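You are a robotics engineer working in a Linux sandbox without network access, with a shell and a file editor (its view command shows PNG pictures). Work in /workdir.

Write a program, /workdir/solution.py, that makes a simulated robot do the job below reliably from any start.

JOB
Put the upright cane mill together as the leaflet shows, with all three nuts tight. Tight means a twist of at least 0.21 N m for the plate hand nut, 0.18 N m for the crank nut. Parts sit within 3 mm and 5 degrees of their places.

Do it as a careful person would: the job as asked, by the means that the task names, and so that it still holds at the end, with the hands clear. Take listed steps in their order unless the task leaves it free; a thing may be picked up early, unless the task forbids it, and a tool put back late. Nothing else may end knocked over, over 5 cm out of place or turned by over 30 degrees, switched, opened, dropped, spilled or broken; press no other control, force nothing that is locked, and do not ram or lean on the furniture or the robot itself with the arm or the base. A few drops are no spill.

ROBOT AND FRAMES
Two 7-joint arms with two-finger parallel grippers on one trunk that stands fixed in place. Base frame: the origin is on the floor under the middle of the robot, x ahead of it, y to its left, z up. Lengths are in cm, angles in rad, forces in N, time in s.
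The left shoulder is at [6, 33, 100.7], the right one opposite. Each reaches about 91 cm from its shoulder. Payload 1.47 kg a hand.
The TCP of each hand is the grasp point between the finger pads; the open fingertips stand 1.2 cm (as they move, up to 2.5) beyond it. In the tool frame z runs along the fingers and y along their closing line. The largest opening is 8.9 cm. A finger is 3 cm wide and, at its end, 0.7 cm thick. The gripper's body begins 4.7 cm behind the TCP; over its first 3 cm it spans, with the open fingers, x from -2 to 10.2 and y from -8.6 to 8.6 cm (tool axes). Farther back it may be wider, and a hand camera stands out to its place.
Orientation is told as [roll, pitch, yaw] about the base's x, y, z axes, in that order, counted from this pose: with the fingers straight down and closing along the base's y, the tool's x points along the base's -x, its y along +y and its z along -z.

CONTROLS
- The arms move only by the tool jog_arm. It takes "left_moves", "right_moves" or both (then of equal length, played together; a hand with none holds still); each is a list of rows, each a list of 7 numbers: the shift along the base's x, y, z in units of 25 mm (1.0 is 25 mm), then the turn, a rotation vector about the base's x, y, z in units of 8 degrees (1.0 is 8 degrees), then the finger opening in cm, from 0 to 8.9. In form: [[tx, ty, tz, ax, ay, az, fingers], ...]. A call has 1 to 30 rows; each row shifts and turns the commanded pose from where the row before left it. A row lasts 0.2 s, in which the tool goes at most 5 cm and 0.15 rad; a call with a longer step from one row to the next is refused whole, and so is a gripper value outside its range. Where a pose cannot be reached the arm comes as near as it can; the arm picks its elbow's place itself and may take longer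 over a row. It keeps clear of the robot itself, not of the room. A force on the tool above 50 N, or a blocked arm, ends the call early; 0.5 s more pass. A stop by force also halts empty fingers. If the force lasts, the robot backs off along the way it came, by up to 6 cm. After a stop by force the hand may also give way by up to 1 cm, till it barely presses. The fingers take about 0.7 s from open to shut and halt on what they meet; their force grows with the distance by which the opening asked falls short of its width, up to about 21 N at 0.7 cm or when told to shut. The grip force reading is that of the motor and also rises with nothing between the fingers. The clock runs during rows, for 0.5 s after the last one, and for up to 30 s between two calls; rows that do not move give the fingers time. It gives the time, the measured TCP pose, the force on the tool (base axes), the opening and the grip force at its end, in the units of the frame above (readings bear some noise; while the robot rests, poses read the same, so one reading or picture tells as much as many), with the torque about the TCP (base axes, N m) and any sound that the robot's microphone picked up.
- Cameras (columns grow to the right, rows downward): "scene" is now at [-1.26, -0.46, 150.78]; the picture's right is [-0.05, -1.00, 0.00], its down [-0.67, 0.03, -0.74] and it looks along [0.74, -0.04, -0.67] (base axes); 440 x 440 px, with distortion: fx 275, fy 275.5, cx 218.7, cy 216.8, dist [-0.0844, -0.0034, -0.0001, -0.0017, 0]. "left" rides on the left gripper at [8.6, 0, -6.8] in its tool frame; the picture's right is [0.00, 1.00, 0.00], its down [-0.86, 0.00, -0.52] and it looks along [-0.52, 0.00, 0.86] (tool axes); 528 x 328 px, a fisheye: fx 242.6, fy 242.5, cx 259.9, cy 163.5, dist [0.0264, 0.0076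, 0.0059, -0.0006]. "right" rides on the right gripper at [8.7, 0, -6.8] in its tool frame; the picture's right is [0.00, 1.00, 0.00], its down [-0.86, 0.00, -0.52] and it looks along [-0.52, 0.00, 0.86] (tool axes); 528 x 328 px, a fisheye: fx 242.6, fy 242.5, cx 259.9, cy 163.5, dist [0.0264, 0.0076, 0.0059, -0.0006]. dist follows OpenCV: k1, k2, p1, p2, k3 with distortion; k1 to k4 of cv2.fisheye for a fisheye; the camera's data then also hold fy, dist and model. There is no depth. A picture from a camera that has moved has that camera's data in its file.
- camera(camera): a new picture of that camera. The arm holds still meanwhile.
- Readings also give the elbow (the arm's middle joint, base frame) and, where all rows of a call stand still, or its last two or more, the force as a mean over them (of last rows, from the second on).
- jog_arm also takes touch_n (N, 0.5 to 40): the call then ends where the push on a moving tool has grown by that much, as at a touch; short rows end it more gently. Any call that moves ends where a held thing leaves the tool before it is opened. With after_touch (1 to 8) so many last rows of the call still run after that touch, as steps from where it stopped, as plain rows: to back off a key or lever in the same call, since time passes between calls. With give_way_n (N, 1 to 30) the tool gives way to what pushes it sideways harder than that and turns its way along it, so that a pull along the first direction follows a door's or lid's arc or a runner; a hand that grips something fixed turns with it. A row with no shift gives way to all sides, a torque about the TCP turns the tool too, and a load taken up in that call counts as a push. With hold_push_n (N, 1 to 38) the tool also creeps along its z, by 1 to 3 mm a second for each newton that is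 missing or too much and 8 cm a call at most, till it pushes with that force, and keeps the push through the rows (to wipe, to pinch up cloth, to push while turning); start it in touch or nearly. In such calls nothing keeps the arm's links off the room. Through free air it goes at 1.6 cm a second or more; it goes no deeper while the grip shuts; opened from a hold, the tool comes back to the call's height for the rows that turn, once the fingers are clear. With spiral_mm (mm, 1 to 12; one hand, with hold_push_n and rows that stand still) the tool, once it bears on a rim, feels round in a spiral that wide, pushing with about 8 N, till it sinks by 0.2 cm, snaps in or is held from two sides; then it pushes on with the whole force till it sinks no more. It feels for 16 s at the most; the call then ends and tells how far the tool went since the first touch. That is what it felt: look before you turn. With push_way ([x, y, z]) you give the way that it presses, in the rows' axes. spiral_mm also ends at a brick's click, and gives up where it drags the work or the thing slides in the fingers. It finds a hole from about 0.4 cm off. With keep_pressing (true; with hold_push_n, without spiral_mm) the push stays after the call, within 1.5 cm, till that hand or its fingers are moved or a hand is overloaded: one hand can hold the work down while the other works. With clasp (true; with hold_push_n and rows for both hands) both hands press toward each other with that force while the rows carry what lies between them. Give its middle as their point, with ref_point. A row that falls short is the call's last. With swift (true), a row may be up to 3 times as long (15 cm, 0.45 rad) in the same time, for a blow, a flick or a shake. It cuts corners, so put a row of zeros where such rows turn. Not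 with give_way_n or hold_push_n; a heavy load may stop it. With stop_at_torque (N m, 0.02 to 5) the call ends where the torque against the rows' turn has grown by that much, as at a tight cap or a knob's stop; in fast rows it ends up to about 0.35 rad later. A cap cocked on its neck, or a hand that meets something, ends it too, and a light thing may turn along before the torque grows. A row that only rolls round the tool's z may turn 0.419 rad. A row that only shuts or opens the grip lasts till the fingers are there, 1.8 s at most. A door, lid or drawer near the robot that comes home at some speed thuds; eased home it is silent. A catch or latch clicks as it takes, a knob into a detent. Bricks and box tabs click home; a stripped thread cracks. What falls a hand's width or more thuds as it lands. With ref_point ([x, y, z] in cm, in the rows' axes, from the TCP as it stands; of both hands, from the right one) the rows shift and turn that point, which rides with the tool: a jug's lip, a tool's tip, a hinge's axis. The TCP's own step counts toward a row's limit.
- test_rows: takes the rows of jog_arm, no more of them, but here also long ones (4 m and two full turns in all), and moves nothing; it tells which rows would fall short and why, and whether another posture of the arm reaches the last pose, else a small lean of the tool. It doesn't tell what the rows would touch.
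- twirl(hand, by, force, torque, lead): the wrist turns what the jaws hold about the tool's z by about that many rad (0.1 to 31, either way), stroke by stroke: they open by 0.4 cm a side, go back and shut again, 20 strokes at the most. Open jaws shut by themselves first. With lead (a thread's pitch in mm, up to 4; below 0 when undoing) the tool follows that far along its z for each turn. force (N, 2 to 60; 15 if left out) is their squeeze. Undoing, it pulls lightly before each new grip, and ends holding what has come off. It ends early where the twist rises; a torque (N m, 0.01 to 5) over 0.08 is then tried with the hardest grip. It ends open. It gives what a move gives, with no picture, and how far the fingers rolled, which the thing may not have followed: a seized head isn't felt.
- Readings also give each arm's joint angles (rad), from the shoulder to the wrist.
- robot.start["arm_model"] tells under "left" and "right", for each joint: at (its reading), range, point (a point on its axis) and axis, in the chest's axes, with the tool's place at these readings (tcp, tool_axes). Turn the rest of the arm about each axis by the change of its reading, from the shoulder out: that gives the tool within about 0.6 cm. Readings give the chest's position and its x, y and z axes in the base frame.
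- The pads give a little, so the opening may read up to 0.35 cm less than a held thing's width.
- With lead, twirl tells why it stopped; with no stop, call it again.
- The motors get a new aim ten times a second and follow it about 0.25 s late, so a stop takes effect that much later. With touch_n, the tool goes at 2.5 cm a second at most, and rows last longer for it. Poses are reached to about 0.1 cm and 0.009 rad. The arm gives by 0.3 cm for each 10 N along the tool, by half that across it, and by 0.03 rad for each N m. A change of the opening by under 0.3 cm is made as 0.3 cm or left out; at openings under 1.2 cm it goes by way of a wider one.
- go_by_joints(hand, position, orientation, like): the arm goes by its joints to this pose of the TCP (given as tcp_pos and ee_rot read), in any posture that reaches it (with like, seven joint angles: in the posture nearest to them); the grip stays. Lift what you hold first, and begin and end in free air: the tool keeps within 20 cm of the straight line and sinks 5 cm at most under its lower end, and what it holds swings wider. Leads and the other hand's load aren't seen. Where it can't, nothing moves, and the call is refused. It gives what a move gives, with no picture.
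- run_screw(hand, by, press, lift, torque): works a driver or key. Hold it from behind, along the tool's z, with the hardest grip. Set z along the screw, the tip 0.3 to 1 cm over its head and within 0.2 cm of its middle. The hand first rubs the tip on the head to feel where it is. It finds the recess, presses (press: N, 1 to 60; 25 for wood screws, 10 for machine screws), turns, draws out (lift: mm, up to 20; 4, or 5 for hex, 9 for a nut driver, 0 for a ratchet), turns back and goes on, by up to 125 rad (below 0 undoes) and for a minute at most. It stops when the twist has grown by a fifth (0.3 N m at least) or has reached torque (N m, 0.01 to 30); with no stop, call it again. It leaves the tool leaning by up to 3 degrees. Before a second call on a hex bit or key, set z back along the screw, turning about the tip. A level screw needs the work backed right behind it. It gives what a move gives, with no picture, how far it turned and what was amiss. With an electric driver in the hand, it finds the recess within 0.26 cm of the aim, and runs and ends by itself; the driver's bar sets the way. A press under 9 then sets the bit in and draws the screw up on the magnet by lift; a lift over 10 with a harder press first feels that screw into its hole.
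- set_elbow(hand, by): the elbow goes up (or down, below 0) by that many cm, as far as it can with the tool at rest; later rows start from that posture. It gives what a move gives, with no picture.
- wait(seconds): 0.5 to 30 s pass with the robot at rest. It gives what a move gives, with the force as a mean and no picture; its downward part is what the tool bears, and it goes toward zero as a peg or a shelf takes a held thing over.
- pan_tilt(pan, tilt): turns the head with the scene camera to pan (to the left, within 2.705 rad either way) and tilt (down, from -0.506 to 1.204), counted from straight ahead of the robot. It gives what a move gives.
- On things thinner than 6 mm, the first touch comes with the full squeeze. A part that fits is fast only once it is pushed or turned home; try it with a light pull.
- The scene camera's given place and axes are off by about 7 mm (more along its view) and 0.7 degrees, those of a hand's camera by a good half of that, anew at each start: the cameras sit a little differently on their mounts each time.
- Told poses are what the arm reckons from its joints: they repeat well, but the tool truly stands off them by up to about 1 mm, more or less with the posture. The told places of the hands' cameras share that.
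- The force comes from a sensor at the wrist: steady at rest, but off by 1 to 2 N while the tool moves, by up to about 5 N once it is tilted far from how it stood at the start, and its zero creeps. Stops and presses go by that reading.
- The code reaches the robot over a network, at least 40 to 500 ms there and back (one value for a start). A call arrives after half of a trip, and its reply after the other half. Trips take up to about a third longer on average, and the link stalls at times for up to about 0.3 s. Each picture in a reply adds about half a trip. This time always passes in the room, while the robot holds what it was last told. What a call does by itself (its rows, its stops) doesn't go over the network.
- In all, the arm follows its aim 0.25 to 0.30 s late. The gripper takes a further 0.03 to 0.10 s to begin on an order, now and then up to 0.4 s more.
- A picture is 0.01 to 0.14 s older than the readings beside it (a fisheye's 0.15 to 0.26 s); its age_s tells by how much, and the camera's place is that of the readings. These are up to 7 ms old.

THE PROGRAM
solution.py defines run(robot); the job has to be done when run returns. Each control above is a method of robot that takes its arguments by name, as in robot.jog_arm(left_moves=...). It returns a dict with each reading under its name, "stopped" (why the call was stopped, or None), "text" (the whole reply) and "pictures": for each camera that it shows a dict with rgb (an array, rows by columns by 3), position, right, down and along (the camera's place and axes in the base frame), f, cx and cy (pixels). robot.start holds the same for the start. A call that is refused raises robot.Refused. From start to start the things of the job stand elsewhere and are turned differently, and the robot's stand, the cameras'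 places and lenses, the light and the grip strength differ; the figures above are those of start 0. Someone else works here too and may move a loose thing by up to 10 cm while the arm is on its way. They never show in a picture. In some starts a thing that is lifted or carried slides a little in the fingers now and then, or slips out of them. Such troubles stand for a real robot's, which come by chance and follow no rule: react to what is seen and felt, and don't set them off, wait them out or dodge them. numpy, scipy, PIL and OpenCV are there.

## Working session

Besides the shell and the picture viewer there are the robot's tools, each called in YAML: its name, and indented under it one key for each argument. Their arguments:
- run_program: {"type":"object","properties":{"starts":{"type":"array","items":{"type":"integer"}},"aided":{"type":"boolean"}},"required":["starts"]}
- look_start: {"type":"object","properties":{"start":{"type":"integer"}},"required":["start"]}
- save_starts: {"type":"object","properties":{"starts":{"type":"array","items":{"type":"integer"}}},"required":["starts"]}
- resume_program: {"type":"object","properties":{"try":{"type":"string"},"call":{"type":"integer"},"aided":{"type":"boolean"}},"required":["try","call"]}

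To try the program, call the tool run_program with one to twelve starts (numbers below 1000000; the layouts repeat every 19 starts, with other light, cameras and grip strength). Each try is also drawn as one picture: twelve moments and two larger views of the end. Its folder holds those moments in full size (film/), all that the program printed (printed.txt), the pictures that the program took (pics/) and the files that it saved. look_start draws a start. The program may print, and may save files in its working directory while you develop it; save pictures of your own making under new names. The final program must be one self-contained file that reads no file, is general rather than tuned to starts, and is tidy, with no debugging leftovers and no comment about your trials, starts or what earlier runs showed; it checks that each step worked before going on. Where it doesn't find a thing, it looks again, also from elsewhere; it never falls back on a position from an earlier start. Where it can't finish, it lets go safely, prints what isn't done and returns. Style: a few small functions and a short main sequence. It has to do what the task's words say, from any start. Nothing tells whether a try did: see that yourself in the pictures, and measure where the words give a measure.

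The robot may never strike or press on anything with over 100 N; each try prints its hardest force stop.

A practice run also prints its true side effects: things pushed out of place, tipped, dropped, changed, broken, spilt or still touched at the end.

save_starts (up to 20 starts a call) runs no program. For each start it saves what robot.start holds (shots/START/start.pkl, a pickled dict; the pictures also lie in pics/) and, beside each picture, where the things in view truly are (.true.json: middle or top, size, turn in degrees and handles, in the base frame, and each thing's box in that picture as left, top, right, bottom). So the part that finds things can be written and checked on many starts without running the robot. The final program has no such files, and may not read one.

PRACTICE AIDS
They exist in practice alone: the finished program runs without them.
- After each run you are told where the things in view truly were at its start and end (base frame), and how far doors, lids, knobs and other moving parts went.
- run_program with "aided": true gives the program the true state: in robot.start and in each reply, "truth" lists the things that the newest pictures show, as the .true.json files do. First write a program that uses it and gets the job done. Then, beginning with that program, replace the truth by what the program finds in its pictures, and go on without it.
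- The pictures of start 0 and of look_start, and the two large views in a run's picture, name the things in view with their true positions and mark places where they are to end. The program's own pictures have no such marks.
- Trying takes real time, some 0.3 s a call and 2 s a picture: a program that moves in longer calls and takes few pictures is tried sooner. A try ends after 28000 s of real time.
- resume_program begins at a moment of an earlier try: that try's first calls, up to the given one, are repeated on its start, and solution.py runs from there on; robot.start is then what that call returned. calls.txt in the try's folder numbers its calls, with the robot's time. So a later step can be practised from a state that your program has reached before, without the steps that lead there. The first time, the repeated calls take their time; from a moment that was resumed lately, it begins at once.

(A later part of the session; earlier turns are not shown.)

```bash
cd /workdir && cat src/4_handling.py
```

```text
# ---------------------------------------------------------------- handling parts

def lookouts(hand):
    """Pictures of the table, beginning with this hand's side of the mill."""
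    for x, y in (-15, 21), (-2, 28), (-17, 2), (-21, 33), (4, 14), (4, 41), (-9, 47), (1, 0), (-13, -11):
        yield hand.look_down(hand.mill([x, y * hand.side, 0]))


def over_mill(hand, point):
    x, y, _ = (point[:3] - hand.base[:3]) @ turn(hand.base[3])
    return -6.5 < x < 3.3 and abs(y) < 9.8


class Stock:
    """The loose parts that have been seen standing, as (part, place), and from how far aside each was seen."""

    def __init__(self, hand):
        self.hand, self.things, self.sightings = hand, [], []

    def add(self, view):
        below = self.hand.table(view.eye)
        found = find_crank(view, below, 26) + find_rings(view, below, 26)
        found += [(part, place) for part, z in ((ROLLER, 8.8), (GUIDE, 8.5))
                  for place in find_steel(view, part, below + z * UP, 24)]
        plate = find_casting(view, below[2] + PLATE.height, False)
        if plate is not None and plate[2] < self.hand.base[2]:
            found.append((PLATE, np.append(view.at_height(plate, below[2] + PLATE.height), plate[3])))
        self.sightings += [(part, place, apart(place, below)) for part, place in found if not over_mill(self.hand, place)]
        self.things = []
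        for part, place, _ in sorted(self.sightings, key=lambda sighting: sighting[2]):
            if all(kind is not part or apart(place, other) > 1.5 for kind, other in self.things):
                self.things.append((part, place))

    def sure(self, doubted=None):
        """Those on whose place two pictures agree. A ring on its head looks upright unless it is seen aslant."""
        asides = [[aside for kind, seen, aside in self.sightings if kind is part and apart(seen, place) < 0.5]
                  for part, place in self.things]
        return [(part, place) for (part, place), aside in zip(self.things, asides)
                if len(aside) > 1 and (part is not doubted or max(aside) > ASLANT)]


def survey(hand, wanted):
    """The places of the wanted parts, each with the points of what stands round it."""
    stock = Stock(hand)
    for count, view in enumerate(lookouts(hand)):
        stock.add(view)
        if count > hand.mishaps // 2 and any(part is wanted for part, _ in stock.sure()):
            break
    log("survey", count, "".join(sorted(CODE[k] for k, p in stock.sure())), "".join(sorted(CODE[k] for k, p in stock.things)))
    for things in stock.sure(), stock.things:
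        found = [(place, posts(hand, [thing for thing in stock.things if apart(thing[1], place) > 1.5]))
                 for part, place in things if part is wanted]
        if found:
            return found
    raise Trouble(f"no {wanted.name} is to be seen")


def worth(hand, tips, heading, tilt, points):
    """How good a grasp is: in reach, with room round it, the wrist little turned. After mishaps any with room will do."""
    if hand.beyond(tips + 4 * UP, heading, tilt) > 0:
        return -9
    room = clearance(tips, heading, tilt, hand.opening, points)
    return min(room, 0.7) + np.random.rand() / 5 if hand.mishaps > 1 else min(room, 1.5) - abs(heading) / 400


def grasp(hand, name, width, tips, foot, slack=0.4):
    """Close on a part with the fingertips at a point; from then on the hand is steered by the part's foot."""
    hand.move(tips, step=0.5, touch_n=6)
    if abs(hand.grip(0) - width) > slack:
        raise Trouble(f"the {name} is not between the fingers")
    hand.steer_by(foot)
    hand.rider[1] = (foot - tips) @ hand.pose()[1][:, 1]
    hand.taken_from = hand.point(), hand.heading, hand.tilt
    log("grasp", name, foot, hand.heading, hand.rider)


def take(hand, part, place, offset=(0, 0, 0)):
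    """Take an upright part whose upper face is at a place."""
    grasp(hand, part.name, part.width, on(place, offset) + (part.hold - part.height) * UP, place[:3] - part.height * UP)


def take_ring(hand, ring):
    """Take the one of these rings that is easiest to get at; gives the points of what stands round."""
    found = survey(hand, ring)
    hand.opening, down = ring.width + 1.2, (ring.hold - ring.height) * UP
    (place, points), heading = max(itertools.product(found, range(-90, 91, 10)),
                                   key=lambda way: worth(hand, way[0][0][:3] + down, way[1], ring.tilt, way[0][1]))
    hand.travel(place[:3] + 2 * UP, heading, ring.tilt, worth(hand, place[:3], heading, ring.tilt, points) < 0.5)
    seen = ring_near(hand.look(), ring, place)
    if not seen:
        raise Trouble(f"the {ring.name} is no longer where it was")
    hand.go(seen.place[:3] + UP)
    take(hand, ring, seen.place)
    return points


def look_closer(hand, part, place, heading, height, points):
    """A part's exact place, seen from straight above: from a height, or from higher up where things are in the way."""
    hand.opening, tips = WIDE, on([*place[:3], heading], [-4.9, 0, height])
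    while clearance(tips, heading, part.tilt, WIDE, points) < 1.5:
        tips += UP
    hand.travel(tips, heading, part.tilt)
    view, nudges = hand.look(), itertools.product((0, -0.4, 0.4), (0, -0.4, 0.4), [0], [0])
    seen = max((fit(view, OUTLINES[part], place + nudge, 0.5) for nudge in nudges), key=lambda guess: guess.quality)
    log("closer", part.name, seen.place, round(seen.swell, 2), round(seen.quality, 2))
    if seen.quality < 0.45 or abs(seen.swell) > 0.1:
        raise Trouble(f"the {part.name} is no longer where it was")
    return seen.place


def glide(hand, goal, heading, points):
    """Carry the held part over a point, no higher than the things on the way call for."""
    way = np.linspace([*hand.point()[:2], hand.heading], [*goal[:2], heading], 25)
    hang, width = (FINGERTIP - hand.rider) @ attitude(0, hand.tilt).T, hand.read("width")
    for z in hand.table(goal)[2] + np.arange(3.5, 20):
        if all(clearance(on([x, y, z, yaw], hang), yaw, hand.tilt, width, points) > 0.8
               and (apart(points[points[:, 2] > z - 0.8], (x, y)) > 2.9).all() for x, y, yaw in way[1:]):
            break
    hand.rise(z, step=0.8)
    hand.go([*goal[:2], hand.point(hand.aim)[2]], heading)


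def carry(hand, mouth, heading, points):
    """Bring the held part low along the front of the mill, and from there over a point."""
    front = hand.mill([-13, 0, 0])[0]
    glide(hand, [front, hand.point()[1]], hand.heading, points)
    glide(hand, [front, mouth[1]], heading, points)
    hand.rise(mouth[2] + 2)
    hand.go([*mouth[:2], hand.point(hand.aim)[2]])


def check_hold(hand, part, yaw):
    """Allow for how far the held part has slid down in the fingers; gives the yaw that it is seen to have."""
    face, view = hand.point() + part.height * UP, hand.look()
    seen = fit(view, circle(part.bore) if part.bore else OUTLINES[part], [*face, yaw], 0.5)
    sight, shift = [view.eye - face, seen.place[:3] - face] @ turn(hand.heading)
    log("held", part.name, face, shift[:2], round(seen.place[3] - yaw, 1), round(seen.swell, 2), round(seen.quality, 2)); truth(hand.robot, part.name, face)
    if shift[0] > 0.18 and seen.quality > 0.35 and abs(seen.swell) < 0.1:
        hand.steer_by(hand.point() - min(1, shift[0] * sight[2] / sight[0]) * UP)
    return seen.place[3]


def feel_round(hand, push):
    hand.jog(np.zeros((3, 6)), hold_push_n=push, spiral_mm=3, push_way=[0, 0, -1])


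def push_home(hand, part, seat, depth):
    """Lower the held part's foot from depth above its seat, feeling round for the way where it hangs."""
    hand.go(seat + (depth + 1.2) * UP, step=1)
    goal = seat - 0.2 * UP
    for slack in 0.25, 0.4, 0.6, 0.6, 0.6:
        hand.lower(goal)
        log("touch", hand.point() - seat)
        if hand.read("width") < part.width - 0.45:
            raise Trouble(f"the {part.name} slipped out of the fingers")
        if hand.point()[2] < seat[2] + min(slack, 0.6 * depth):
            return
        feel_round(hand, 8)
        goal[:2] = hand.point()[:2].clip(seat[:2] - 0.2, seat[:2] + 0.2)
        hand.move([*goal[:2], hand.point()[2]], step=0.15)
    raise Trouble(f"the {part.name} does not go home")


def sits(hand, part, seat):
    """The place of the part's upper face, if it is seen with its foot at a point of the mill."""
    face = np.append(seat + part.height * UP, hand.base[3])
    for offset in [-7, 0, 0], [5, 4 * hand.side, 0], [0, 0, 0]:
        view = hand.look_down(seat + offset)
        if part in (*RINGS, PLATE):
            centres, rim, inner = (on(face, SOCKETS), 0.95, 1.45) if part is PLATE else ([face[:3]], part.width / 2, 0.85)
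            good = (np.mean([rim_seen(view, rim, centre, 0.22, part is PLATE) for centre in centres]) > 0.45
                    and view.shows(part.material, circle(inner, centres)[0]).mean() > 0.6)
            log("sits", part.name, np.mean([rim_seen(view, rim, centre, 0.22, part is PLATE) for centre in centres]).round(2), face, view.shows(part.material, circle(inner, centres)[0]).mean().round(2))
        elif part is CRANK:
            seen = crank_at(view, face, CRANK_ARM, 0.55); log("sits", part.name, int(seen is not None), seen)
            good = seen is not None
            face[3] = seen[3] if good else 0
        else:
            seen = fit(view, OUTLINES[part], face); log("sits", part.name, round(seen.quality, 2), seen.place - face, round(seen.swell, 2))
            good = seen.quality > 0.5 and apart(seen.place, face) < 0.35 and abs(seen.swell) < 0.12
        truth(hand.robot, part.name, face)
        if good:
            return face
    return None


def put_back(hand):
    """Return what the hand holds to where it was taken from, and get clear."""
    if hand.taken_from and hand.read("width") > 0.5:
        foot, heading, tilt = hand.taken_from
        hand.move(hand.point() + 3 * UP, step=0.5)
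        hand.travel(foot + 3.5 * UP, heading, tilt)
        if hand.lower(foot - 0.3 * UP) and hand.point()[2] > foot[2] + 1:
            feel_round(hand, 8)
    hand.release()
    hand.get_clear()


# ---------------------------------------------------------------- picking up what has fallen

def strays(hand, view, hints, known):
    """Those (score, place) that are in reach, and not in line with a known thing."""
    return [(score, place) for score, place in hints if -ACROSS < (place[1] - hand.base[1]) * hand.side < 55
            and hand.beyond(place, 0, 31) < 0 and not view.in_line(place, known + hand.fitted)]


def fallen_near(hand, part, point, known):
    """The part that lies or stands on its head near a point, as a place and slope for each way it can be taken."""
    views = [hand.look_down(point[:3] + [-abs(y) / 4, y, 0]) for y in (15 * hand.side, -10 * hand.side, 0)]
    stock, short = Stock(hand), len(LYING[part].slopes) > 1
    for view in views:
        stock.add(view)
    grounds = [np.array([*point[:2], hand.base[2] + z]) for z in LEDGES]
    ground = max(grounds, key=lambda ground: max([score for score, place in find_fallen(views, part, ground, 10)
                                                  if apart(place, point) < 4], default=0) - ground[2] / 200)
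    known = known + stock.sure(part) + hand.fitted
    found = strays(hand, view, find_fallen(views if short else [view], part, ground, 10), known)
    log("near", point, ground[2], [(round(float(s), 2), p.round(1).tolist()) for s, p in found[:2]]); truth(hand.robot, part.name, point)
    for place in [place for _, place in found if apart(place, point) < 4]:
        match, (*middle, yaw, slope) = resting(views, part, place, known) if short else (1, [*place, *LYING[part].slopes])
        if match > 0.5:
            period = 20 if slope < 0 else 180 if part is SLEEVE else 360
            return [np.array([*middle, yaw + more, slope]) for more in range(0, 360, period)]
    return []


def seek_fallen(hand, part, stock):
    """Unless all parts of this kind are accounted for, search all round for the fallen one."""
    views, tried = [], []
    for view in lookouts(hand):
        views.append(view)
        stock.add(view)
        if sum(kind is part for kind, _ in stock.sure(part) + hand.fitted) >= part.number and hand.mishaps < 4:
            log("all there", len(views))
            return []
    deck = hand.base[2] + PLATE_TOP * any(kind is PLATE for kind, _ in hand.fitted)
    hints = [(score, place) for view in views for z in (hand.table(view.eye)[2], deck) for score, place
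             in strays(hand, view, find_fallen([view], part, np.append(view.eye[:2], z), 20), stock.sure(part))]
    log("hints", [(round(float(s), 2), p.round().tolist()) for s, p in sorted(hints, key=lambda h: -h[0])[:4]])
    for _, hint in sorted(hints, key=lambda hint: -hint[0]):
        if len(tried) < 4 and all(apart(hint, other) > 3 for other in tried):
            tried.append(hint)
            places = fallen_near(hand, part, hint, stock.sure(part))
            if places:
                return places
    return []


def shift_fallen(hand, part, places, spot, points):
    """Take a fallen part from above, across its axis or, if it is short, along it, and lay it down at a place."""
    low, high, radius, _ = LYING[part].sections[0]
    hand.opening, shove = 2 * radius + 1.3, max(1.1, high / 2)
    skews = {0: 0, -20: 0.8, 20: 0.8, 90: 0.6 if high - low < 2 else 9}
    ways = [(on(place, [along, 0, max(0.6 - radius, -0.9)]), wrap(place[3] + skew + back), tilt,
             cost + abs(along) / shove / 4 + abs(tilt) / 100, place) for place, along, (skew, cost), back, tilt
            in itertools.product(places, (0, -shove, shove), skews.items(), (0, 180), (20, 0, -20))]
    tips, heading, tilt, _, place = max((way for way in ways if abs(way[1] + 20 * hand.side) < 115),
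                                        key=lambda way: worth(hand, *way[:3], points) - way[3])
    log("shift", tips, heading, tilt, worth(hand, tips, heading, tilt, points))
    hand.travel(tips + (radius + 2.5) * UP, heading, tilt, wary=True)
    grasp(hand, part.name, 2 * radius, tips, place[:3] - radius * UP, slack=1.1)
    askew = 180 if len(places) > 1 else 90 * round((place[3] - heading) / 90)
    glide(hand, spot, wrap(spot[3] - askew + 45 * hand.side) - 45 * hand.side, points)
    hand.lower(spot[:3] - 1.5 * UP)
    hand.release(1.6)


def stand_up(hand, part, place, home, points):
    """Take a fallen part with the fingers aslant and swing it upright, onto the table or into its hole in the rack."""
    slope, sections = place[4], LYING[part].sections
    radius, foot = sections[0][2], min(section[0] for section in sections)
    tips = on(place, [-1 if slope < 0 else max(-0.7, foot + 1), 0, max(1.1 - radius, -0.7)])
    hand.opening = 2 * radius + 1.6
    hand.travel(tips + 4.5 * UP, wrap(place[3]), -40)
    grasp(hand, part.name, 2 * radius, tips, on(place, [foot * sin(90 - slope), 0, foot * sin(slope)]), slack=0.7)
    hand.rise(hand.table(place)[2] + 5, step=0.8)
    hand.go(hand.table(place) + 5 * UP, hand.base[3], 50 - max(0, slope), swing=5)
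    if home and part in (GUIDE, ROLLER):
        carry(hand, home[0] + 2 * UP, hand.heading, points)
        push_home(hand, part, home[0], 2)
    else:
        hand.lower(hand.table(place) - 0.5 * UP)
    hand.release(2.4)


def recover(hand, part, home):
    """If such a part has fallen over, lay it before the mill, its top toward the robot, and stand it up."""
    stock = Stock(hand)
    places = seek_fallen(hand, part, stock)
    if not places:
        return
    points = posts(hand, [thing for thing in stock.things if apart(thing[1], places[0]) > 1.5])
    free = [hand.table(hand.mill([-15, y * hand.side, 0])) for y in (0, -4, 4, -8, 8, 12, 16, 20, 24, 28)]
    room = 11 if part is CRANK else 5.5
    spot = np.append(max(free, key=lambda spot: min(room, apart(points, spot).min())), LAID_AT * hand.side)
    for _ in range(8):
        ready = [place for place in places if apart(place, spot) < 2 and abs(wrap(place[3] - spot[3])) < 17]
        if ready:
            stand_up(hand, part, ready[0], home, points)
        else:
            shift_fallen(hand, part, places, spot, points)
        places = fallen_near(hand, part, spot, [])
        if not places:
            return
```

```bash
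cd /workdir && cat src/5_steps.py; cat build.sh; cat dev/devtail.py; cat dev/exp_all.py
```

```text
# ---------------------------------------------------------------- the steps

def fit_ring(hand, ring, seat, mouth, heading):
    """Slip a ring into the socket, or over the end, at the height mouth. A sleeve is let go above the gears."""
    foot = seat + 2.3 * UP * (ring is SLEEVE)
    depth = hand.base[2] + mouth - foot[2]
    carry(hand, foot + depth * UP, heading, take_ring(hand, ring))
    check_hold(hand, ring, 0)
    push_home(hand, ring, foot, depth)


def fit_guide(hand, guide, seat):
    place, points = survey(hand, guide)[0]
    place = look_closer(hand, guide, place, 0, 5, points)
    last = -90 if round(place[3] / 90) % 4 in (1, 2) else 0
    hand.opening = 3
    hand.go(place[:3] + 5 * UP, wrap(place[3] + last))
    take(hand, guide, place)
    carry(hand, seat + 1.6 * UP, hand.base[3] + last, points)
    check_hold(hand, guide, hand.base[3])
    push_home(hand, guide, seat, 1.6)


def take_roller(hand, driving):
    """Take a roller; the driving one is told by feeling for its long shaft. Gives a tooth's yaw and the posts."""
    for gear, points in sorted(survey(hand, ROLLER), key=lambda found: -found[0][1]):
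        gear = look_closer(hand, ROLLER, gear, 0, 8.5, points)
        teeth = tooth_yaw(hand.look(), gear)
        hand.opening = 3
        hand.go(gear[:3] + 8.5 * UP)
        hand.go(gear[:3] + 3.8 * UP, step=1)
        has_shaft = hand.grip(0) > 0.4
        hand.grip(3)
        if has_shaft == driving:
            take(hand, ROLLER, gear)
            return teeth, points
    raise Trouble("the roller that comes next is not to be seen")


def fit_roller(hand, roller, seat):
    """A side roller is turned so that its teeth meet the gaps of the driving roller's gear."""
    driving, wanted = apart(seat, hand.base) < 1, hand.base[3] + 90
    if not driving:
        gear = look_closer(hand, roller, np.array([*hand.base[:2], seat[2] + roller.height, 0]), 0, 9, posts(hand, []))
        wanted = 2 * bearing(seat - gear[:3]) - tooth_yaw(hand.look(), gear) + TOOTH / 2
    teeth, points = take_roller(hand, driving)
    carry(hand, seat + (7.2 if driving else 2) * UP, wrap(wanted - teeth + 5, TOOTH) - 5, points)
    check_hold(hand, roller, 0)
    push_home(hand, roller, seat, 2)


def fit_plate(hand, plate, seat):
    place, points = survey(hand, plate)[0]
    place = look_closer(hand, plate, place, place[3] - 90, 7, points)
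    hand.opening = 3
    hand.travel(on(place, RIB + 4 * UP), place[3] - 90, plate.tilt, wary=True)
    take(hand, plate, place, RIB)
    carry(hand, hand.mill(SHAFT_TOP * UP), hand.base[3] - 90, points)
    askew = check_hold(hand, plate, hand.base[3]) - hand.base[3]
    hand.go(hand.point(hand.aim), hand.heading - askew)
    push_home(hand, plate, seat, hand.base[2] + SHAFT_TOP - seat[2])


def twist(hand, axis):
    """The torque on the tool about an upright axis, in N m."""
    return hand.read("ft_torque")[2] + np.cross(hand.read("tcp_pos") - axis, hand.read("contact_force"))[2] / 100


def take_new_grip(hand, nut, seat):
    hand.grip(nut.width + 1.1)
    hand.rider = FINGERTIP - nut.hold * UP @ attitude(0, nut.tilt)
    hand.go(seat, STROKE[0], step=1)
    idle = twist(hand, seat)
    if hand.grip(0) < nut.width - 0.45:
        raise Trouble(f"the {nut.name} is not on its thread")
    return idle


def wrench(hand, nut, seat):
    """Turn on slowly while the fingers ride over the nut's corners; gives the twist that it bore."""
    idle, felt = take_new_grip(hand, nut, seat), []
    for heading in STROKE[0] - np.arange(5, 100, 5):
        hand.move(seat, heading, swing=1.5)
        felt.append(twist(hand, seat))
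    hand.release()
    felt = felt - np.linspace(idle, twist(hand, seat), len(felt))
    log("wrench", felt)
    return np.sort(felt)[-3]


def tighten(hand, nut, seat):
    """Run a nut down its thread, stroke by stroke, till it has twice borne more than the twist asked for."""
    hand.opening = nut.width + 1.1
    hand.travel(seat + 4 * UP, 50, nut.tilt)
    for stroke in range(32):
        take_new_grip(hand, nut, seat)
        stiff = hand.move(seat - 0.1 * UP, STROKE[1], stop_at_torque=0.2)
        if stiff: log("stroke", stroke)
        if (stiff or stroke > 18) and all(wrench(hand, nut, seat) > 1.15 * TIGHT[nut] for _ in range(2)):
            return
    raise Trouble(f"the {nut.name} does not get tight")


def fetch_crank(hand, place, points):
    """Bring the crank by its knob to a free place, with its arm pointing away."""
    knob = on(place, KNOB - 2.2 * UP)
    hand.opening = 4
    hand.travel(knob + 4 * UP, max(range(-40, 41, 10), key=lambda heading: worth(hand, knob, heading, 30, points)), 30, wary=True)
    grasp(hand, CRANK.name, CRANK.width, knob, hand.table(knob))
    free = [hand.table(hand.mill([-5, y, 0])) for y in (-21, -29, -37)]
    spot = max(free, key=lambda spot: min(8, *(apart(points, spot - [x, 0, 0]).min() for x in (0, 4, 8))))
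    hand.rise(spot[2] + 4.2, step=0.8)
    hand.go(spot + 4.2 * UP)
    hand.go(spot + 4.2 * UP, np.clip(hand.heading - wrap(place[3]), -90, 110))
    hand.lower(spot - 0.3 * UP)
    hand.release()


def fit_crank(hand, crank, seat):
    for _ in range(3):
        place, points = survey(hand, crank)[0]
        place = look_closer(hand, crank, place, 0, 7, points)
        hand.opening, place[3] = 3.8, wrap(place[3])
        if abs(place[3]) < 60 and worth(hand, on(place, [2.8, 0, -0.5]), place[3], crank.tilt, points) > 0.5:
            break
        fetch_crank(hand, place, points)
    else:
        raise Trouble("the crank cannot be got at")
    hand.travel(on(place, [2.8, 0, 7]), place[3], crank.tilt)
    take(hand, crank, place, [2.8, 0, 0])
    glide(hand, hand.mill([-12, -14, 0]), hand.base[3], points)
    hand.rise(seat[2] + 4.5)
    hand.go(seat + 4.5 * UP)
    check_hold(hand, crank, hand.heading)
    hand.go(seat + 3.6 * UP, step=1)
    for heading in -10, 10, -25, 25, -45, 45, 0:
        hand.lower([*hand.point()[:2], seat[2] - 0.2])
        log("crank", hand.point() - seat)
        if hand.point()[2] < seat[2] + 0.35:
            return
        if hand.point()[2] > seat[2] + 1.8:
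            feel_round(hand, 4)
        else:
            hand.move(hand.point(), heading, swing=3, hold_push_n=3, push_way=[0, 0, -1])
    raise Trouble("the crank does not go onto its square")


def turn_crank(hand, crank, seat, yaw, slack):
    """Turn the mounted crank by its arm till it is seen to have a yaw in the mill's axes."""
    for _ in range(4):
        place = sits(hand, crank, seat)
        if place is None:
            raise Trouble("the crank is not seen on its shaft")
        if abs(wrap(place[3] - hand.base[3] - yaw)) < slack:
            return
        hand.opening, tips = 3.8, on(place, [3.7, 0, crank.hold - crank.height])
        hand.travel(tips + 3 * UP, place[3], crank.tilt)
        grasp(hand, crank.name, crank.width - 0.1, tips, seat)
        hand.move(seat, hand.base[3] + yaw, swing=4)
        hand.release()
    raise Trouble("the crank does not turn")


def tighten_crank_nut(hand, nut, seat, helper):
    """The helper forks its fingers loosely round the crank's knob, so that the rollers cannot turn along."""
    knob = helper.mill(turn(KNOB_HELD_AT) @ KNOB, CRANK_TOP - 1.6)
    hand.park()
    helper.opening = 5
    helper.travel(helper.mill([-18, 30, ABOVE]), 0, 31)
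    helper.go(knob + [-8, 14, 6], -80, 85)
    try:
        helper.go(knob + [0, 8, 0], -85)
        helper.go(knob + [0, -1.2, 0], step=1)
        if helper.grip(0) < 1.8:
            raise Trouble("the crank's knob is not between the fingers")
        helper.grip(2.7)
        tighten(hand, nut, seat)
    finally:
        helper.grip(5)
        helper.go(helper.point() + [0, 10, 1])
        helper.go(knob + [-8, 14, 6], 0, 31)
        helper.park()


def leaflet(left, right):
    """The steps in their order."""
    top, crank = PLATE_TOP * UP, (CRANK_TOP - CRANK.height) * UP
    return [*[Step(right, "fit", BUSH, socket - 1.2 * UP, partial(fit_ring, mouth=0, heading=0)) for socket in SOCKETS],
            Step(left, "fit", GUIDE, GUIDE_SOCKET - 1.6 * UP, fit_guide),
            *[Step(left, "fit", ROLLER, socket - UP, fit_roller) for socket in SOCKETS],
            *[Step(right, "fit", SLEEVE, stud, partial(fit_ring, mouth=STUD_TOP, heading=20)) for stud in STUDS],
            Step(left, "fit", PLATE, top - UP, fit_plate),
            Step(right, "fit", BUSH, top - 1.2 * UP, partial(fit_ring, mouth=SHAFT_TOP, heading=0)),
            *[Step(right, "fit", BUSH, socket + top - 1.2 * UP, partial(fit_ring, mouth=JOURNAL_TOP, heading=80))
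              for socket in SOCKETS[1:]],
            *[step for stud in STUDS for step in [
                Step(right, "fit", HAND_NUT, stud + top + 0.7 * UP, partial(fit_ring, mouth=STUD_TOP, heading=60)),
                Step(right, "tighten", HAND_NUT, stud + top, tighten)]],
            Step(right, "fit", CRANK, crank, fit_crank),
            Step(right, "turn aside", CRANK, crank, partial(turn_crank, yaw=KNOB_HELD_AT, slack=7)),
            Step(right, "fit", CRANK_NUT, (CRANK_TOP + 0.58) * UP, partial(fit_ring, mouth=SHAFT_TOP, heading=85)),
            Step(right, "tighten", CRANK_NUT, CRANK_TOP * UP, partial(tighten_crank_nut, helper=left)),
            Step(right, "turn back", CRANK, crank, partial(turn_crank, yaw=0, slack=3))]


def attempt(hand, verb, part, seat, do):
    """Do a step and see that the part sits. After a mishap, get clear, pick up what fell and begin anew."""
    seat, home = hand.mill(seat), None
    for mishaps in range(12):
        try:
            log("STEP", part.name, mishaps, hand.robot.n)
            face, hand.mishaps = None, mishaps
            if mishaps:
                put_back(hand)
            if mishaps and verb == "fit":
                face = sits(hand, part, seat)
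                if face is None and part in LYING:
                    recover(hand, part, home)
            if face is None:
                do(hand, part, seat)
                hand.release()
                face = sits(hand, part, seat)
            if face is None:
                raise Trouble(f"the {part.name} is not seen in its seat")
            hand.fitted[:] = [thing for thing in hand.fitted
                              if thing[0] is not part or np.linalg.norm((thing[1] - face)[:3]) > 1] + [(part, face)]
            return
        except (Trouble, hand.robot.Refused) as trouble:
            print(f"Trying anew to {verb} the {part.name}: {trouble}")
            log("TROUBLE", trouble, hand.robot.n)
            home = home or hand.taken_from
    raise Trouble(f"cannot {verb} the {part.name}")


def run(robot):
    fitted = []
    left, right = Hand(robot, "left", fitted), Hand(robot, "right", fitted)
    steps = leaflet(left, right)
    try:
        get_ready(left, right)
        while steps:
            attempt(*steps[0])
            done = steps.pop(0)
            if not steps or steps[0].hand is not done.hand:
                done.hand.park()
        print("The mill is put together and its three nuts are tight.")
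    except (Trouble, robot.Refused) as trouble:
        print(f"Stopped: {trouble}. Not done:", ", ".join(f"{step.verb} the {step.part.name}" for step in steps))
        for hand in left, right:
            with suppress(Trouble, robot.Refused):
                if hand.base is not None:
                    put_back(hand)
                    hand.park()
#!/bin/sh
cd /workdir; cat src/*.py dev/devtail.py dev/resume.py ${1:-dev/exp.py} > solution.py; python3 -m py_compile solution.py

# ---- dev only
np.set_printoptions(precision=2, suppress=True, linewidth=200)
def log(*a):
    with open('log.txt','a') as f: builtins.print(*a,file=f)
CODE={BUSH:'b',SLEEVE:'s',HAND_NUT:'n',CRANK_NUT:'k',GUIDE:'g',ROLLER:'r',PLATE:'p',CRANK:'c'}
class Spy:
    def __init__(s,robot): s.r=robot;s.start=robot.start;s.Refused=robot.Refused;s.n=0;s.truth=None
    def __getattr__(s,name):
        fn=getattr(s.r,name)
        def call(**k):
            r=fn(**k);s.n+=1
            if 'truth' in r: s.truth=r['truth']
            h=k.get('hand') or k.get('camera') or ('left' if 'left_moves' in k else 'right')
            if name=='camera': log(f'  #{s.n} camera {h}');return r
            if name=='test_rows': log(r['text']);return r
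            o={a:b for a,b in k.items() if not a.endswith('_moves') and a not in('hand','like','position','orientation','push_way')}
            extra=[l for l in r['text'].split('\n') if not l.startswith(('t:','left_','right_','chest','head','left joints','right joints','truth'))]
            f=lambda v:' '.join(map(str,v))
            log(f"  #{s.n} {name[:3]} {h[0]} t{r['t']} [{f(r[h+'_tcp_pos'])}] [{f(r[h+'_ee_rot'])}] F[{f(r[h+'_contact_force'])}] T[{f(r[h+'_ft_torque'])}] w{r[h+'_width']} g{r[h+'_grip_force']}",o or '',*extra,*(['q',r[h+'_joint angles']] if name[0]=='g' or abs(r[h+'_joint angles'][0])>1.3 else []))
            return r
        return call
def truth(robot,name,near=None):
    t=robot.truth;t=t['things'] if isinstance(t,dict) else (t or [])
    for x in t:
        if name in x['name'] and (near is None or apart(x['centre'],near)<(4.5 if name=='crank' else 3)): log('TRUTH',x['name'],x['centre'],x['yaw'],x['tilt'],x['foot_top_z'])
def alltruth(robot,test):
    t=robot.truth;t=t['things'] if isinstance(t,dict) else (t or [])
    for x in t:
        if test(x): log('TRUTH',x['name'],x['centre'],x['yaw'],x['tilt'],x['foot_top_z'])
def restore(robot):
    hs=[];fitted=[]
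    for n,c in zip(('right','left'),RESUME['cal']):
        h=Hand(robot,n,fitted);c=np.array(c);h.base,h.mount=c[:4],c[4:]
        h.heading=wrap(bearing(h.aim[1][:,1])+90);h.tilt=np.degrees(np.arcsin(h.aim[1][2,0]));h.opening=0 if h.read('grip_force')>10 else min(8.9,float(h.read('width')));hs.append(h)
    steps=leaflet(hs[1],hs[0])
    for h,verb,part,seat,do in steps[:RESUME['done']]: fitted.append((part,np.append(h.mill(seat,part.height),h.base[3])))
    return hs[1],hs[0],steps[RESUME['done']:]
import traceback,builtins
assemble=run
def print(*a): builtins.print(' '.join(map(str,a)).replace('Trying anew to ','').replace('stopped in ','').replace(' hand)',')')[:75])
def run(robot):
    try: main(Spy(robot)); print('DONE')
    except Trouble as t: print('GAVE UP',t)
    except Exception as e: print('CRASH',repr(e)[:100]); log(traceback.format_exc())
main=assemble
```

```bash
cd /workdir; cat dev/exp_stress.py; cat dev/resume.py; cat mkres.py; cat tr.sh; cat rec.sh; ls runs/034_start59
```

```text
027 lessons: refusals were the parked other hand (park at +-42 now, 028 ok); far nut needs waypoint pulled in (over()); finger hid crank arm; bush can wedge after spiral (move back to nominal). 50 N stop in 027_49 crank-nut return stroke not reproduced (029), cause unknown.
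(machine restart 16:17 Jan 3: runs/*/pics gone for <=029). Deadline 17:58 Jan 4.
030: crash in dev logger (print override), fixed
031: dev crank topple (exp_fallc, resume 027_start29@744): recovery gave up; analysing
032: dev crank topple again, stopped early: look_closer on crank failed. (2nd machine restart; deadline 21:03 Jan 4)
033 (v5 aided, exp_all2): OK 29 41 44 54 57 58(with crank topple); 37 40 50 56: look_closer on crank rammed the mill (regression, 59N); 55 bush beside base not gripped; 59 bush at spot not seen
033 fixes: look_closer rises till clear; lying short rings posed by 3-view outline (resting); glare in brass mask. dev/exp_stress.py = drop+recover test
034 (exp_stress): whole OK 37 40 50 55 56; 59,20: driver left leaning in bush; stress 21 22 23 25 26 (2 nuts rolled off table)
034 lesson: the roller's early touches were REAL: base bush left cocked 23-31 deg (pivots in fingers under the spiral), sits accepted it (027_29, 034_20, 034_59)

def drop(hand,ring,rng):
    points=take_ring(hand,ring)
    for _ in range(50):
        goal=hand.table(hand.mill([rng.uniform(-16,-9),rng.uniform(-30,8),0]))
        if apart(points,goal).min()>3.2: break
    glide(hand,goal,rng.uniform(-40,60),points)
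    hand.rise(goal[2]+rng.uniform(4,7))
    if clearance(hand.point()+UP,hand.heading,55,3,points)>1.5: hand.go(hand.point(),None,rng.uniform(25,65))
    hand.release(1.5)
def stress(robot):
    rng=np.random.default_rng(int(robot.start['pictures']['scene']['f']*10))
    left,right=Hand(robot,'left',[]),Hand(robot,'right',[])
    for hand in right,left: hand.swing([52,42*hand.side,100],0,31)
    calibrate(right,find_base(right));hand=right;out=[]
    for ring in [CRANK_NUT,HAND_NUT,BUSH]*3:
        try:
            hand.mishaps=0;log('STEP',ring.name,0,robot.n);drop(hand,ring,rng)
        except (Trouble,robot.Refused) as t:
            log('TROUBLE',t);out.append('['+str(t)[-22:]+']');put_back(hand)
        for m in range(1,5):
            try:
                hand.mishaps=m;log('STEP',ring.name,m,robot.n);put_back(hand);recover(hand,ring,None);break
            except (Trouble,robot.Refused) as t: log('TROUBLE',t)
        out.append(CODE[ring]+str(m))
    print(*out)
def main(robot):
    if round(robot.start['pictures']['scene']['f'],1) in (269.0,259.0,263.5,258.0,262.9,268.1): assemble(robot)
    else: stress(robot)
RESUME={'cal': [[70.7768, -2.7849, 77.6587, 0.3109, -0.00728, 0.22622, 0.40098, 0.02738, 0.00691, -0.00493], [70.65, -3.0003, 77.3205, -0.3117, -0.56339, 0.05141, -0.21631, 0.00354, 0.00236, 0.00112]], 'done': 17}
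# mkres.py run steps_done [cal run]: writes dev/resume.py, prints the call to resume from
import sys,re
L=open(sys.argv[1]+'/log.txt').read().split('\n');n=int(sys.argv[2])
cal=[eval(l[l.rindex('['):]) for l in L if l.startswith('cal ')]
st=[l for l in L if re.match(r'STEP .* 0 \d+$',l)]
open('dev/resume.py','w').write(f'RESUME={dict(cal=cal,done=n)}\n');print(st[n])
#!/bin/sh
# tr.sh run pattern before [max]: log lines before a trouble
grep -m ${4:-1} -B $3 -E "$2" $1/log.txt | sed -e 's/; the commanded.*//' -e 's/the force on the tool changed by as much as was asked/TOUCH/' -e 's/stopped in row \([0-9]*\) ([a-z]* hand):/@\1/' -e 's/ jog / /' -e 's/ g[0-9.]* / /' -e 's/ T\[[^]]*\]//' | cut -c1-${5:-220}
#!/bin/sh
grep -E "^(STEP|TROUBLE|near|hints \[\]|shift|resting|all there|TRUTH|grasp)" $1/log.txt | sed -E -e 's/np.int64//g' -e 's/([0-9]\.[0-9]{2})[0-9]+/\1/g' -e 's/; the commanded.*//' -e 's/^near \[[^]]*\]/near/' -e 's/^(TRUTH) [a-z ]*(\[[^]]*\]) [-0-9.]+ ([0-9]+).*/T \2 t\3/' -e 's/^grasp.*/grasp/' -e 's/^(resting [^)]*\)[^)]*\)).*/\1/' -e 's/^near ([0-9.]+) \[\(([0-9.]+).*/near \1 \2/' -e 's/  +/ /g' | awk '/^(STEP|near)/{printf "\n"} {printf "%s | ", $0}' | cut -c1-260
calls.txt
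film
film.png
log.txt
pics
printed.txt
solution.py
```

```bash
cd /workdir && cat dev/st3.py; python3 dev/st3.py 2>&1 | tail -40; grep -n "STEP" runs/034_start59/log.txt | head -12
```

```text
import glob,re,sys,numpy as np
np.set_printoptions(precision=2,suppress=True,linewidth=200)
S=np.array([[70.64,-3],[67.426,-6.83],[67.426,.83]]);rows=[]
arr=lambda s:np.array(s.replace(',',' ').split(),float)
for d in sorted(sum([glob.glob(f'runs/{p}_*') for p in sys.argv[1:]],[])):
    T=open(d+'/log.txt').read()
    cal=[eval(l[l.rindex('['):]) for l in T.split('\n') if l.startswith('cal ')][0]
    for blk in T.split('STEP ')[1:]:
        m=re.search(r'held bush \[(.*?)\] \[(.*?)\].*\nTRUTH brass bush \[(.*?)\]',blk)
        if not m or arr(m[1])[2]>84: continue
        told,shift,true=arr(m[1]),arr(m[2]),arr(m[3]);k=np.argmin(np.linalg.norm(S-true[:2],axis=1))
        t=[arr(x) for x in re.findall(r'\ntouch \[(.*?)\]',blk)];s=re.findall(r'sits bush ([\d.]+) \[(.*?)\].*\nTRUTH.*\] \S+ (\d+) \[',blk[m.end():])
        if not t or not s: continue
        seat=arr(s[0][1])[:2];g=re.findall(r'grasp bush \[(.*?)\] (\S+)',blk)[-1]
        bias=true[:2]-S[k]-(told[:2]-seat)
        rows.append([int(d[-2:]),k,*bias,*(bias+t[0][:2]),t[0][2],*shift,*(seat-S[k]),float(g[1]),float(s[0][0]),int(s[0][2])])
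R=np.array(rows);print(len(R));print('bias',R[:,2:4].mean(0),R[:,2:4].std(0),'shift',R[:,7:9].mean(0),R[:,7:9].std(0),'seat err',R[:,9:11].mean(0),R[:,9:11].std(0))
print('corr',np.corrcoef(R[:,2],R[:,7])[0,1],np.corrcoef(R[:,3],R[:,8])[0,1],np.corrcoef(R[:,2],R[:,9])[0,1],np.corrcoef(R[:,3],R[:,10])[0,1])
e=np.hypot(R[:,4],R[:,5])
for a,b in (0,.07),(.07,.12),(.12,.17),(.17,.22),(.22,.5): m=(e>=a)&(e<b);print(a,b,m.sum(),'direct',(R[m,6]<.6).sum(),'cocked',(R[m,-1]>5).sum())
print(R[R[:,-1]>5]);print(np.sort(R[R[:,-1]<=5,-2])[:20])
0
Traceback (most recent call last):
  File "/workdir/dev/st3.py", line 17, in <module>
    R=np.array(rows);print(len(R));print('bias',R[:,2:4].mean(0),R[:,2:4].std(0),'shift',R[:,7:9].mean(0),R[:,7:9].std(0),'seat err',R[:,9:11].mean(0),R[:,9:11].std(0))
                                                ~^^^^^^^
IndexError: too many indices for array: array is 1-dimensional, but 2 were indexed
55:STEP bush 0 52
107:STEP bush 1 89
114:STEP bush 0 93
151:STEP bush 0 121
168:STEP bush 1 134
254:STEP bush 2 206
314:STEP bush 3 257
501:STEP cane guide 0 413
539:STEP roller 0 441
597:STEP roller 1 483
669:STEP roller 2 543
745:STEP roller 3 607
```

```bash
cd /workdir && python3 dev/st3.py 027 033 034; sed -n 84,114p runs/034_start59/log.txt | cut -c1-330
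```

```text
89
bias [0.01 0.01] [0.09 0.05] shift [-0.02  0.01] [0.05 0.07] seat err [-0.02  0.02] [0.06 0.06]
corr -0.03548312873823588 0.03604748523260493 0.4020047803714443 0.5400649891612548
0 0.07 44 direct 24 cocked 0
0.07 0.12 30 direct 14 cocked 0
0.12 0.17 7 direct 1 cocked 0
0.17 0.22 4 direct 1 cocked 1
0.22 0.5 4 direct 0 cocked 4
[[29.    1.    0.22  0.15  0.28  0.15  1.29  0.03  0.03  0.15  0.2   0.    0.58 23.  ]
 [29.    2.    0.2   0.1   0.27  0.16  1.29 -0.05  0.02  0.11  0.2   0.    0.33 31.  ]
 [46.    0.    0.19  0.06  0.24  0.02  1.21  0.01 -0.11 -0.02  0.06  0.    1.   11.  ]
 [20.    0.    0.15  0.07  0.22  0.1   1.2  -0.04 -0.01 -0.03  0.02  0.    0.54 31.  ]
 [59.    0.    0.11  0.06  0.2   0.08  1.21  0.03  0.12 -0.06  0.13 30.    0.38 24.  ]]
[0.96 1.   1.   1.   1.   1.   1.   1.   1.   1.   1.   1.   1.   1.   1.   1.   1.   1.   1.   1.  ]
touch [-0.58 -0.1   0.45]
  #76 jog r t150.4 [69.42 -2.78 80.64] [0.005 0.194 3.119] F[0.8 0.7 0.0] T[-0.06 -0.02 -0.01] w2.56 g25.3 {'hold_push_n': 8, 'spiral_mm': 3} the right tool went since the first touch: [-0.15, 0.17, -0.09] stopped in row 3 (right hand): it sank and bears again, or is held from two sides; the commanded pose is now the measured on
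  #77 jog r t152.0 [69.51 -2.81 80.67] [0.002 0.166 3.142] F[-9.7 -3.4 4.0] T[-0.11 0.21 -0.03] w2.56 g25.1 
  #78 jog r t153.3 [69.5 -2.81 80.66] [0.002 0.166 3.142] F[-0.2 0.0 0.1] T[-0.09 -0.02 0.0] w2.56 g25.5 {'touch_n': 3} stopped in row 4 (right hand): the force on the tool changed by as much as was asked; the commanded pose now lies on the row's line, as far along as the tool got
touch [-0.65  0.06  0.36]
  #79 jog r t154.8 [69.5 -2.81 80.66] [0.002 0.166 3.142] F[-0.2 0.2 0.5] T[-0.05 -0.01 0.0] w3.51 g0.1 
  #80 jog r t157.2 [69.55 -2.81 99.78] [0.0 0.175 3.142] F[0.0 0.3 0.5] T[-0.05 0.02 -0.01] w3.51 g0.0 
  #81 go_ r t159.3 [59.59 -2.9 99.52] [0.0 0.541 -3.138] F[-0.1 0.2 -0.1] T[-0.04 -0.04 -0.02] w3.51 g0.0  q [0.656, 0.182, -0.084, 1.911, -0.463, 0.634, 0.894]
  #82 jog r t160.5 [59.63 -2.92 99.55] [-0.002 0.541 -3.14] F[-0.3 -0.1 0.2] T[0.0 -0.04 0.01] w8.88 g0.1 
  #83 camera right
sits bush 0.38 [70.58 -2.87 78.44  0.1 ] 1.0
TRUTH brass bush [70.4, -2.9, 78.0] -107.0 24 [76.4, 79.7]
  #84 go_ r t161.8 [71.62 -6.78 99.5] [0.002 0.536 -3.14] F[-0.2 0.3 0.7] T[-0.04 0.03 -0.03] w8.88 g0.1  q [0.487, 0.473, -0.075, 1.518, -0.29, 0.679, 0.609]
  #85 jog r t163.0 [71.62 -6.88 99.54] [0.002 0.539 -3.14] F[0.2 -0.3 0.0] T[0.01 0.02 0.02] w8.88 g0.1 
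  #86 camera right
sits bush 0.33 [70.58 -2.87 78.44  0.1 ] 1.0
TRUTH brass bush [70.4, -2.9, 78.0] -107.0 24 [76.4, 79.7]
  #87 go_ r t165.1 [66.68 -2.9 99.55] [0.002 0.539 -3.14] F[0.1 0.0 0.0] T[0.0 0.01 0.0] w8.88 g0.0  q [0.593, 0.38, -0.089, 1.646, -0.368, 0.674, 0.756]
  #88 jog r t167.0 [66.67 -2.9 99.54] [0.002 0.539 -3.14] F[-0.1 0.1 0.2] T[-0.02 0.0 0.0] w8.88 g0.1 
  #89 camera right
sits bush 0.42 [70.58 -2.87 78.44  0.1 ] 1.0
TRUTH brass bush [70.4, -2.9, 78.0] -107.0 24 [76.4, 79.7]
TROUBLE the bush is not seen in its seat 89
STEP bush 1 89
  #90 jog r t168.3 [66.67 -2.9 99.54] [0.002 0.539 -3.14] F[-0.3 0.4 0.3] T[-0.05 -0.01 -0.03] w8.88 g0.1 
  #91 go_ r t169.4 [59.56 -2.87 99.53] [0.002 0.541 -3.14] F[0.1 0.2 0.4] T[-0.04 0.05 -0.02] w8.88 g0.0  q [0.667, 0.183, -0.093, 1.909, -0.464, 0.639, 0.897]
  #92 jog r t170.6 [59.61 -2.86 99.54] [0.002 0.539 -3.14] F[0.1 -0.1 0.4] T[0.0 0.03 0.01] w8.88 g0.0 
  #93 camera right
sits bush 0.5 [70.58 -2.87 78.44  0.1 ] 1.0
TRUTH brass bush [70.4, -2.9, 78.0] -107.0 24 [76.4, 79.7]
STEP bush 0 93
```

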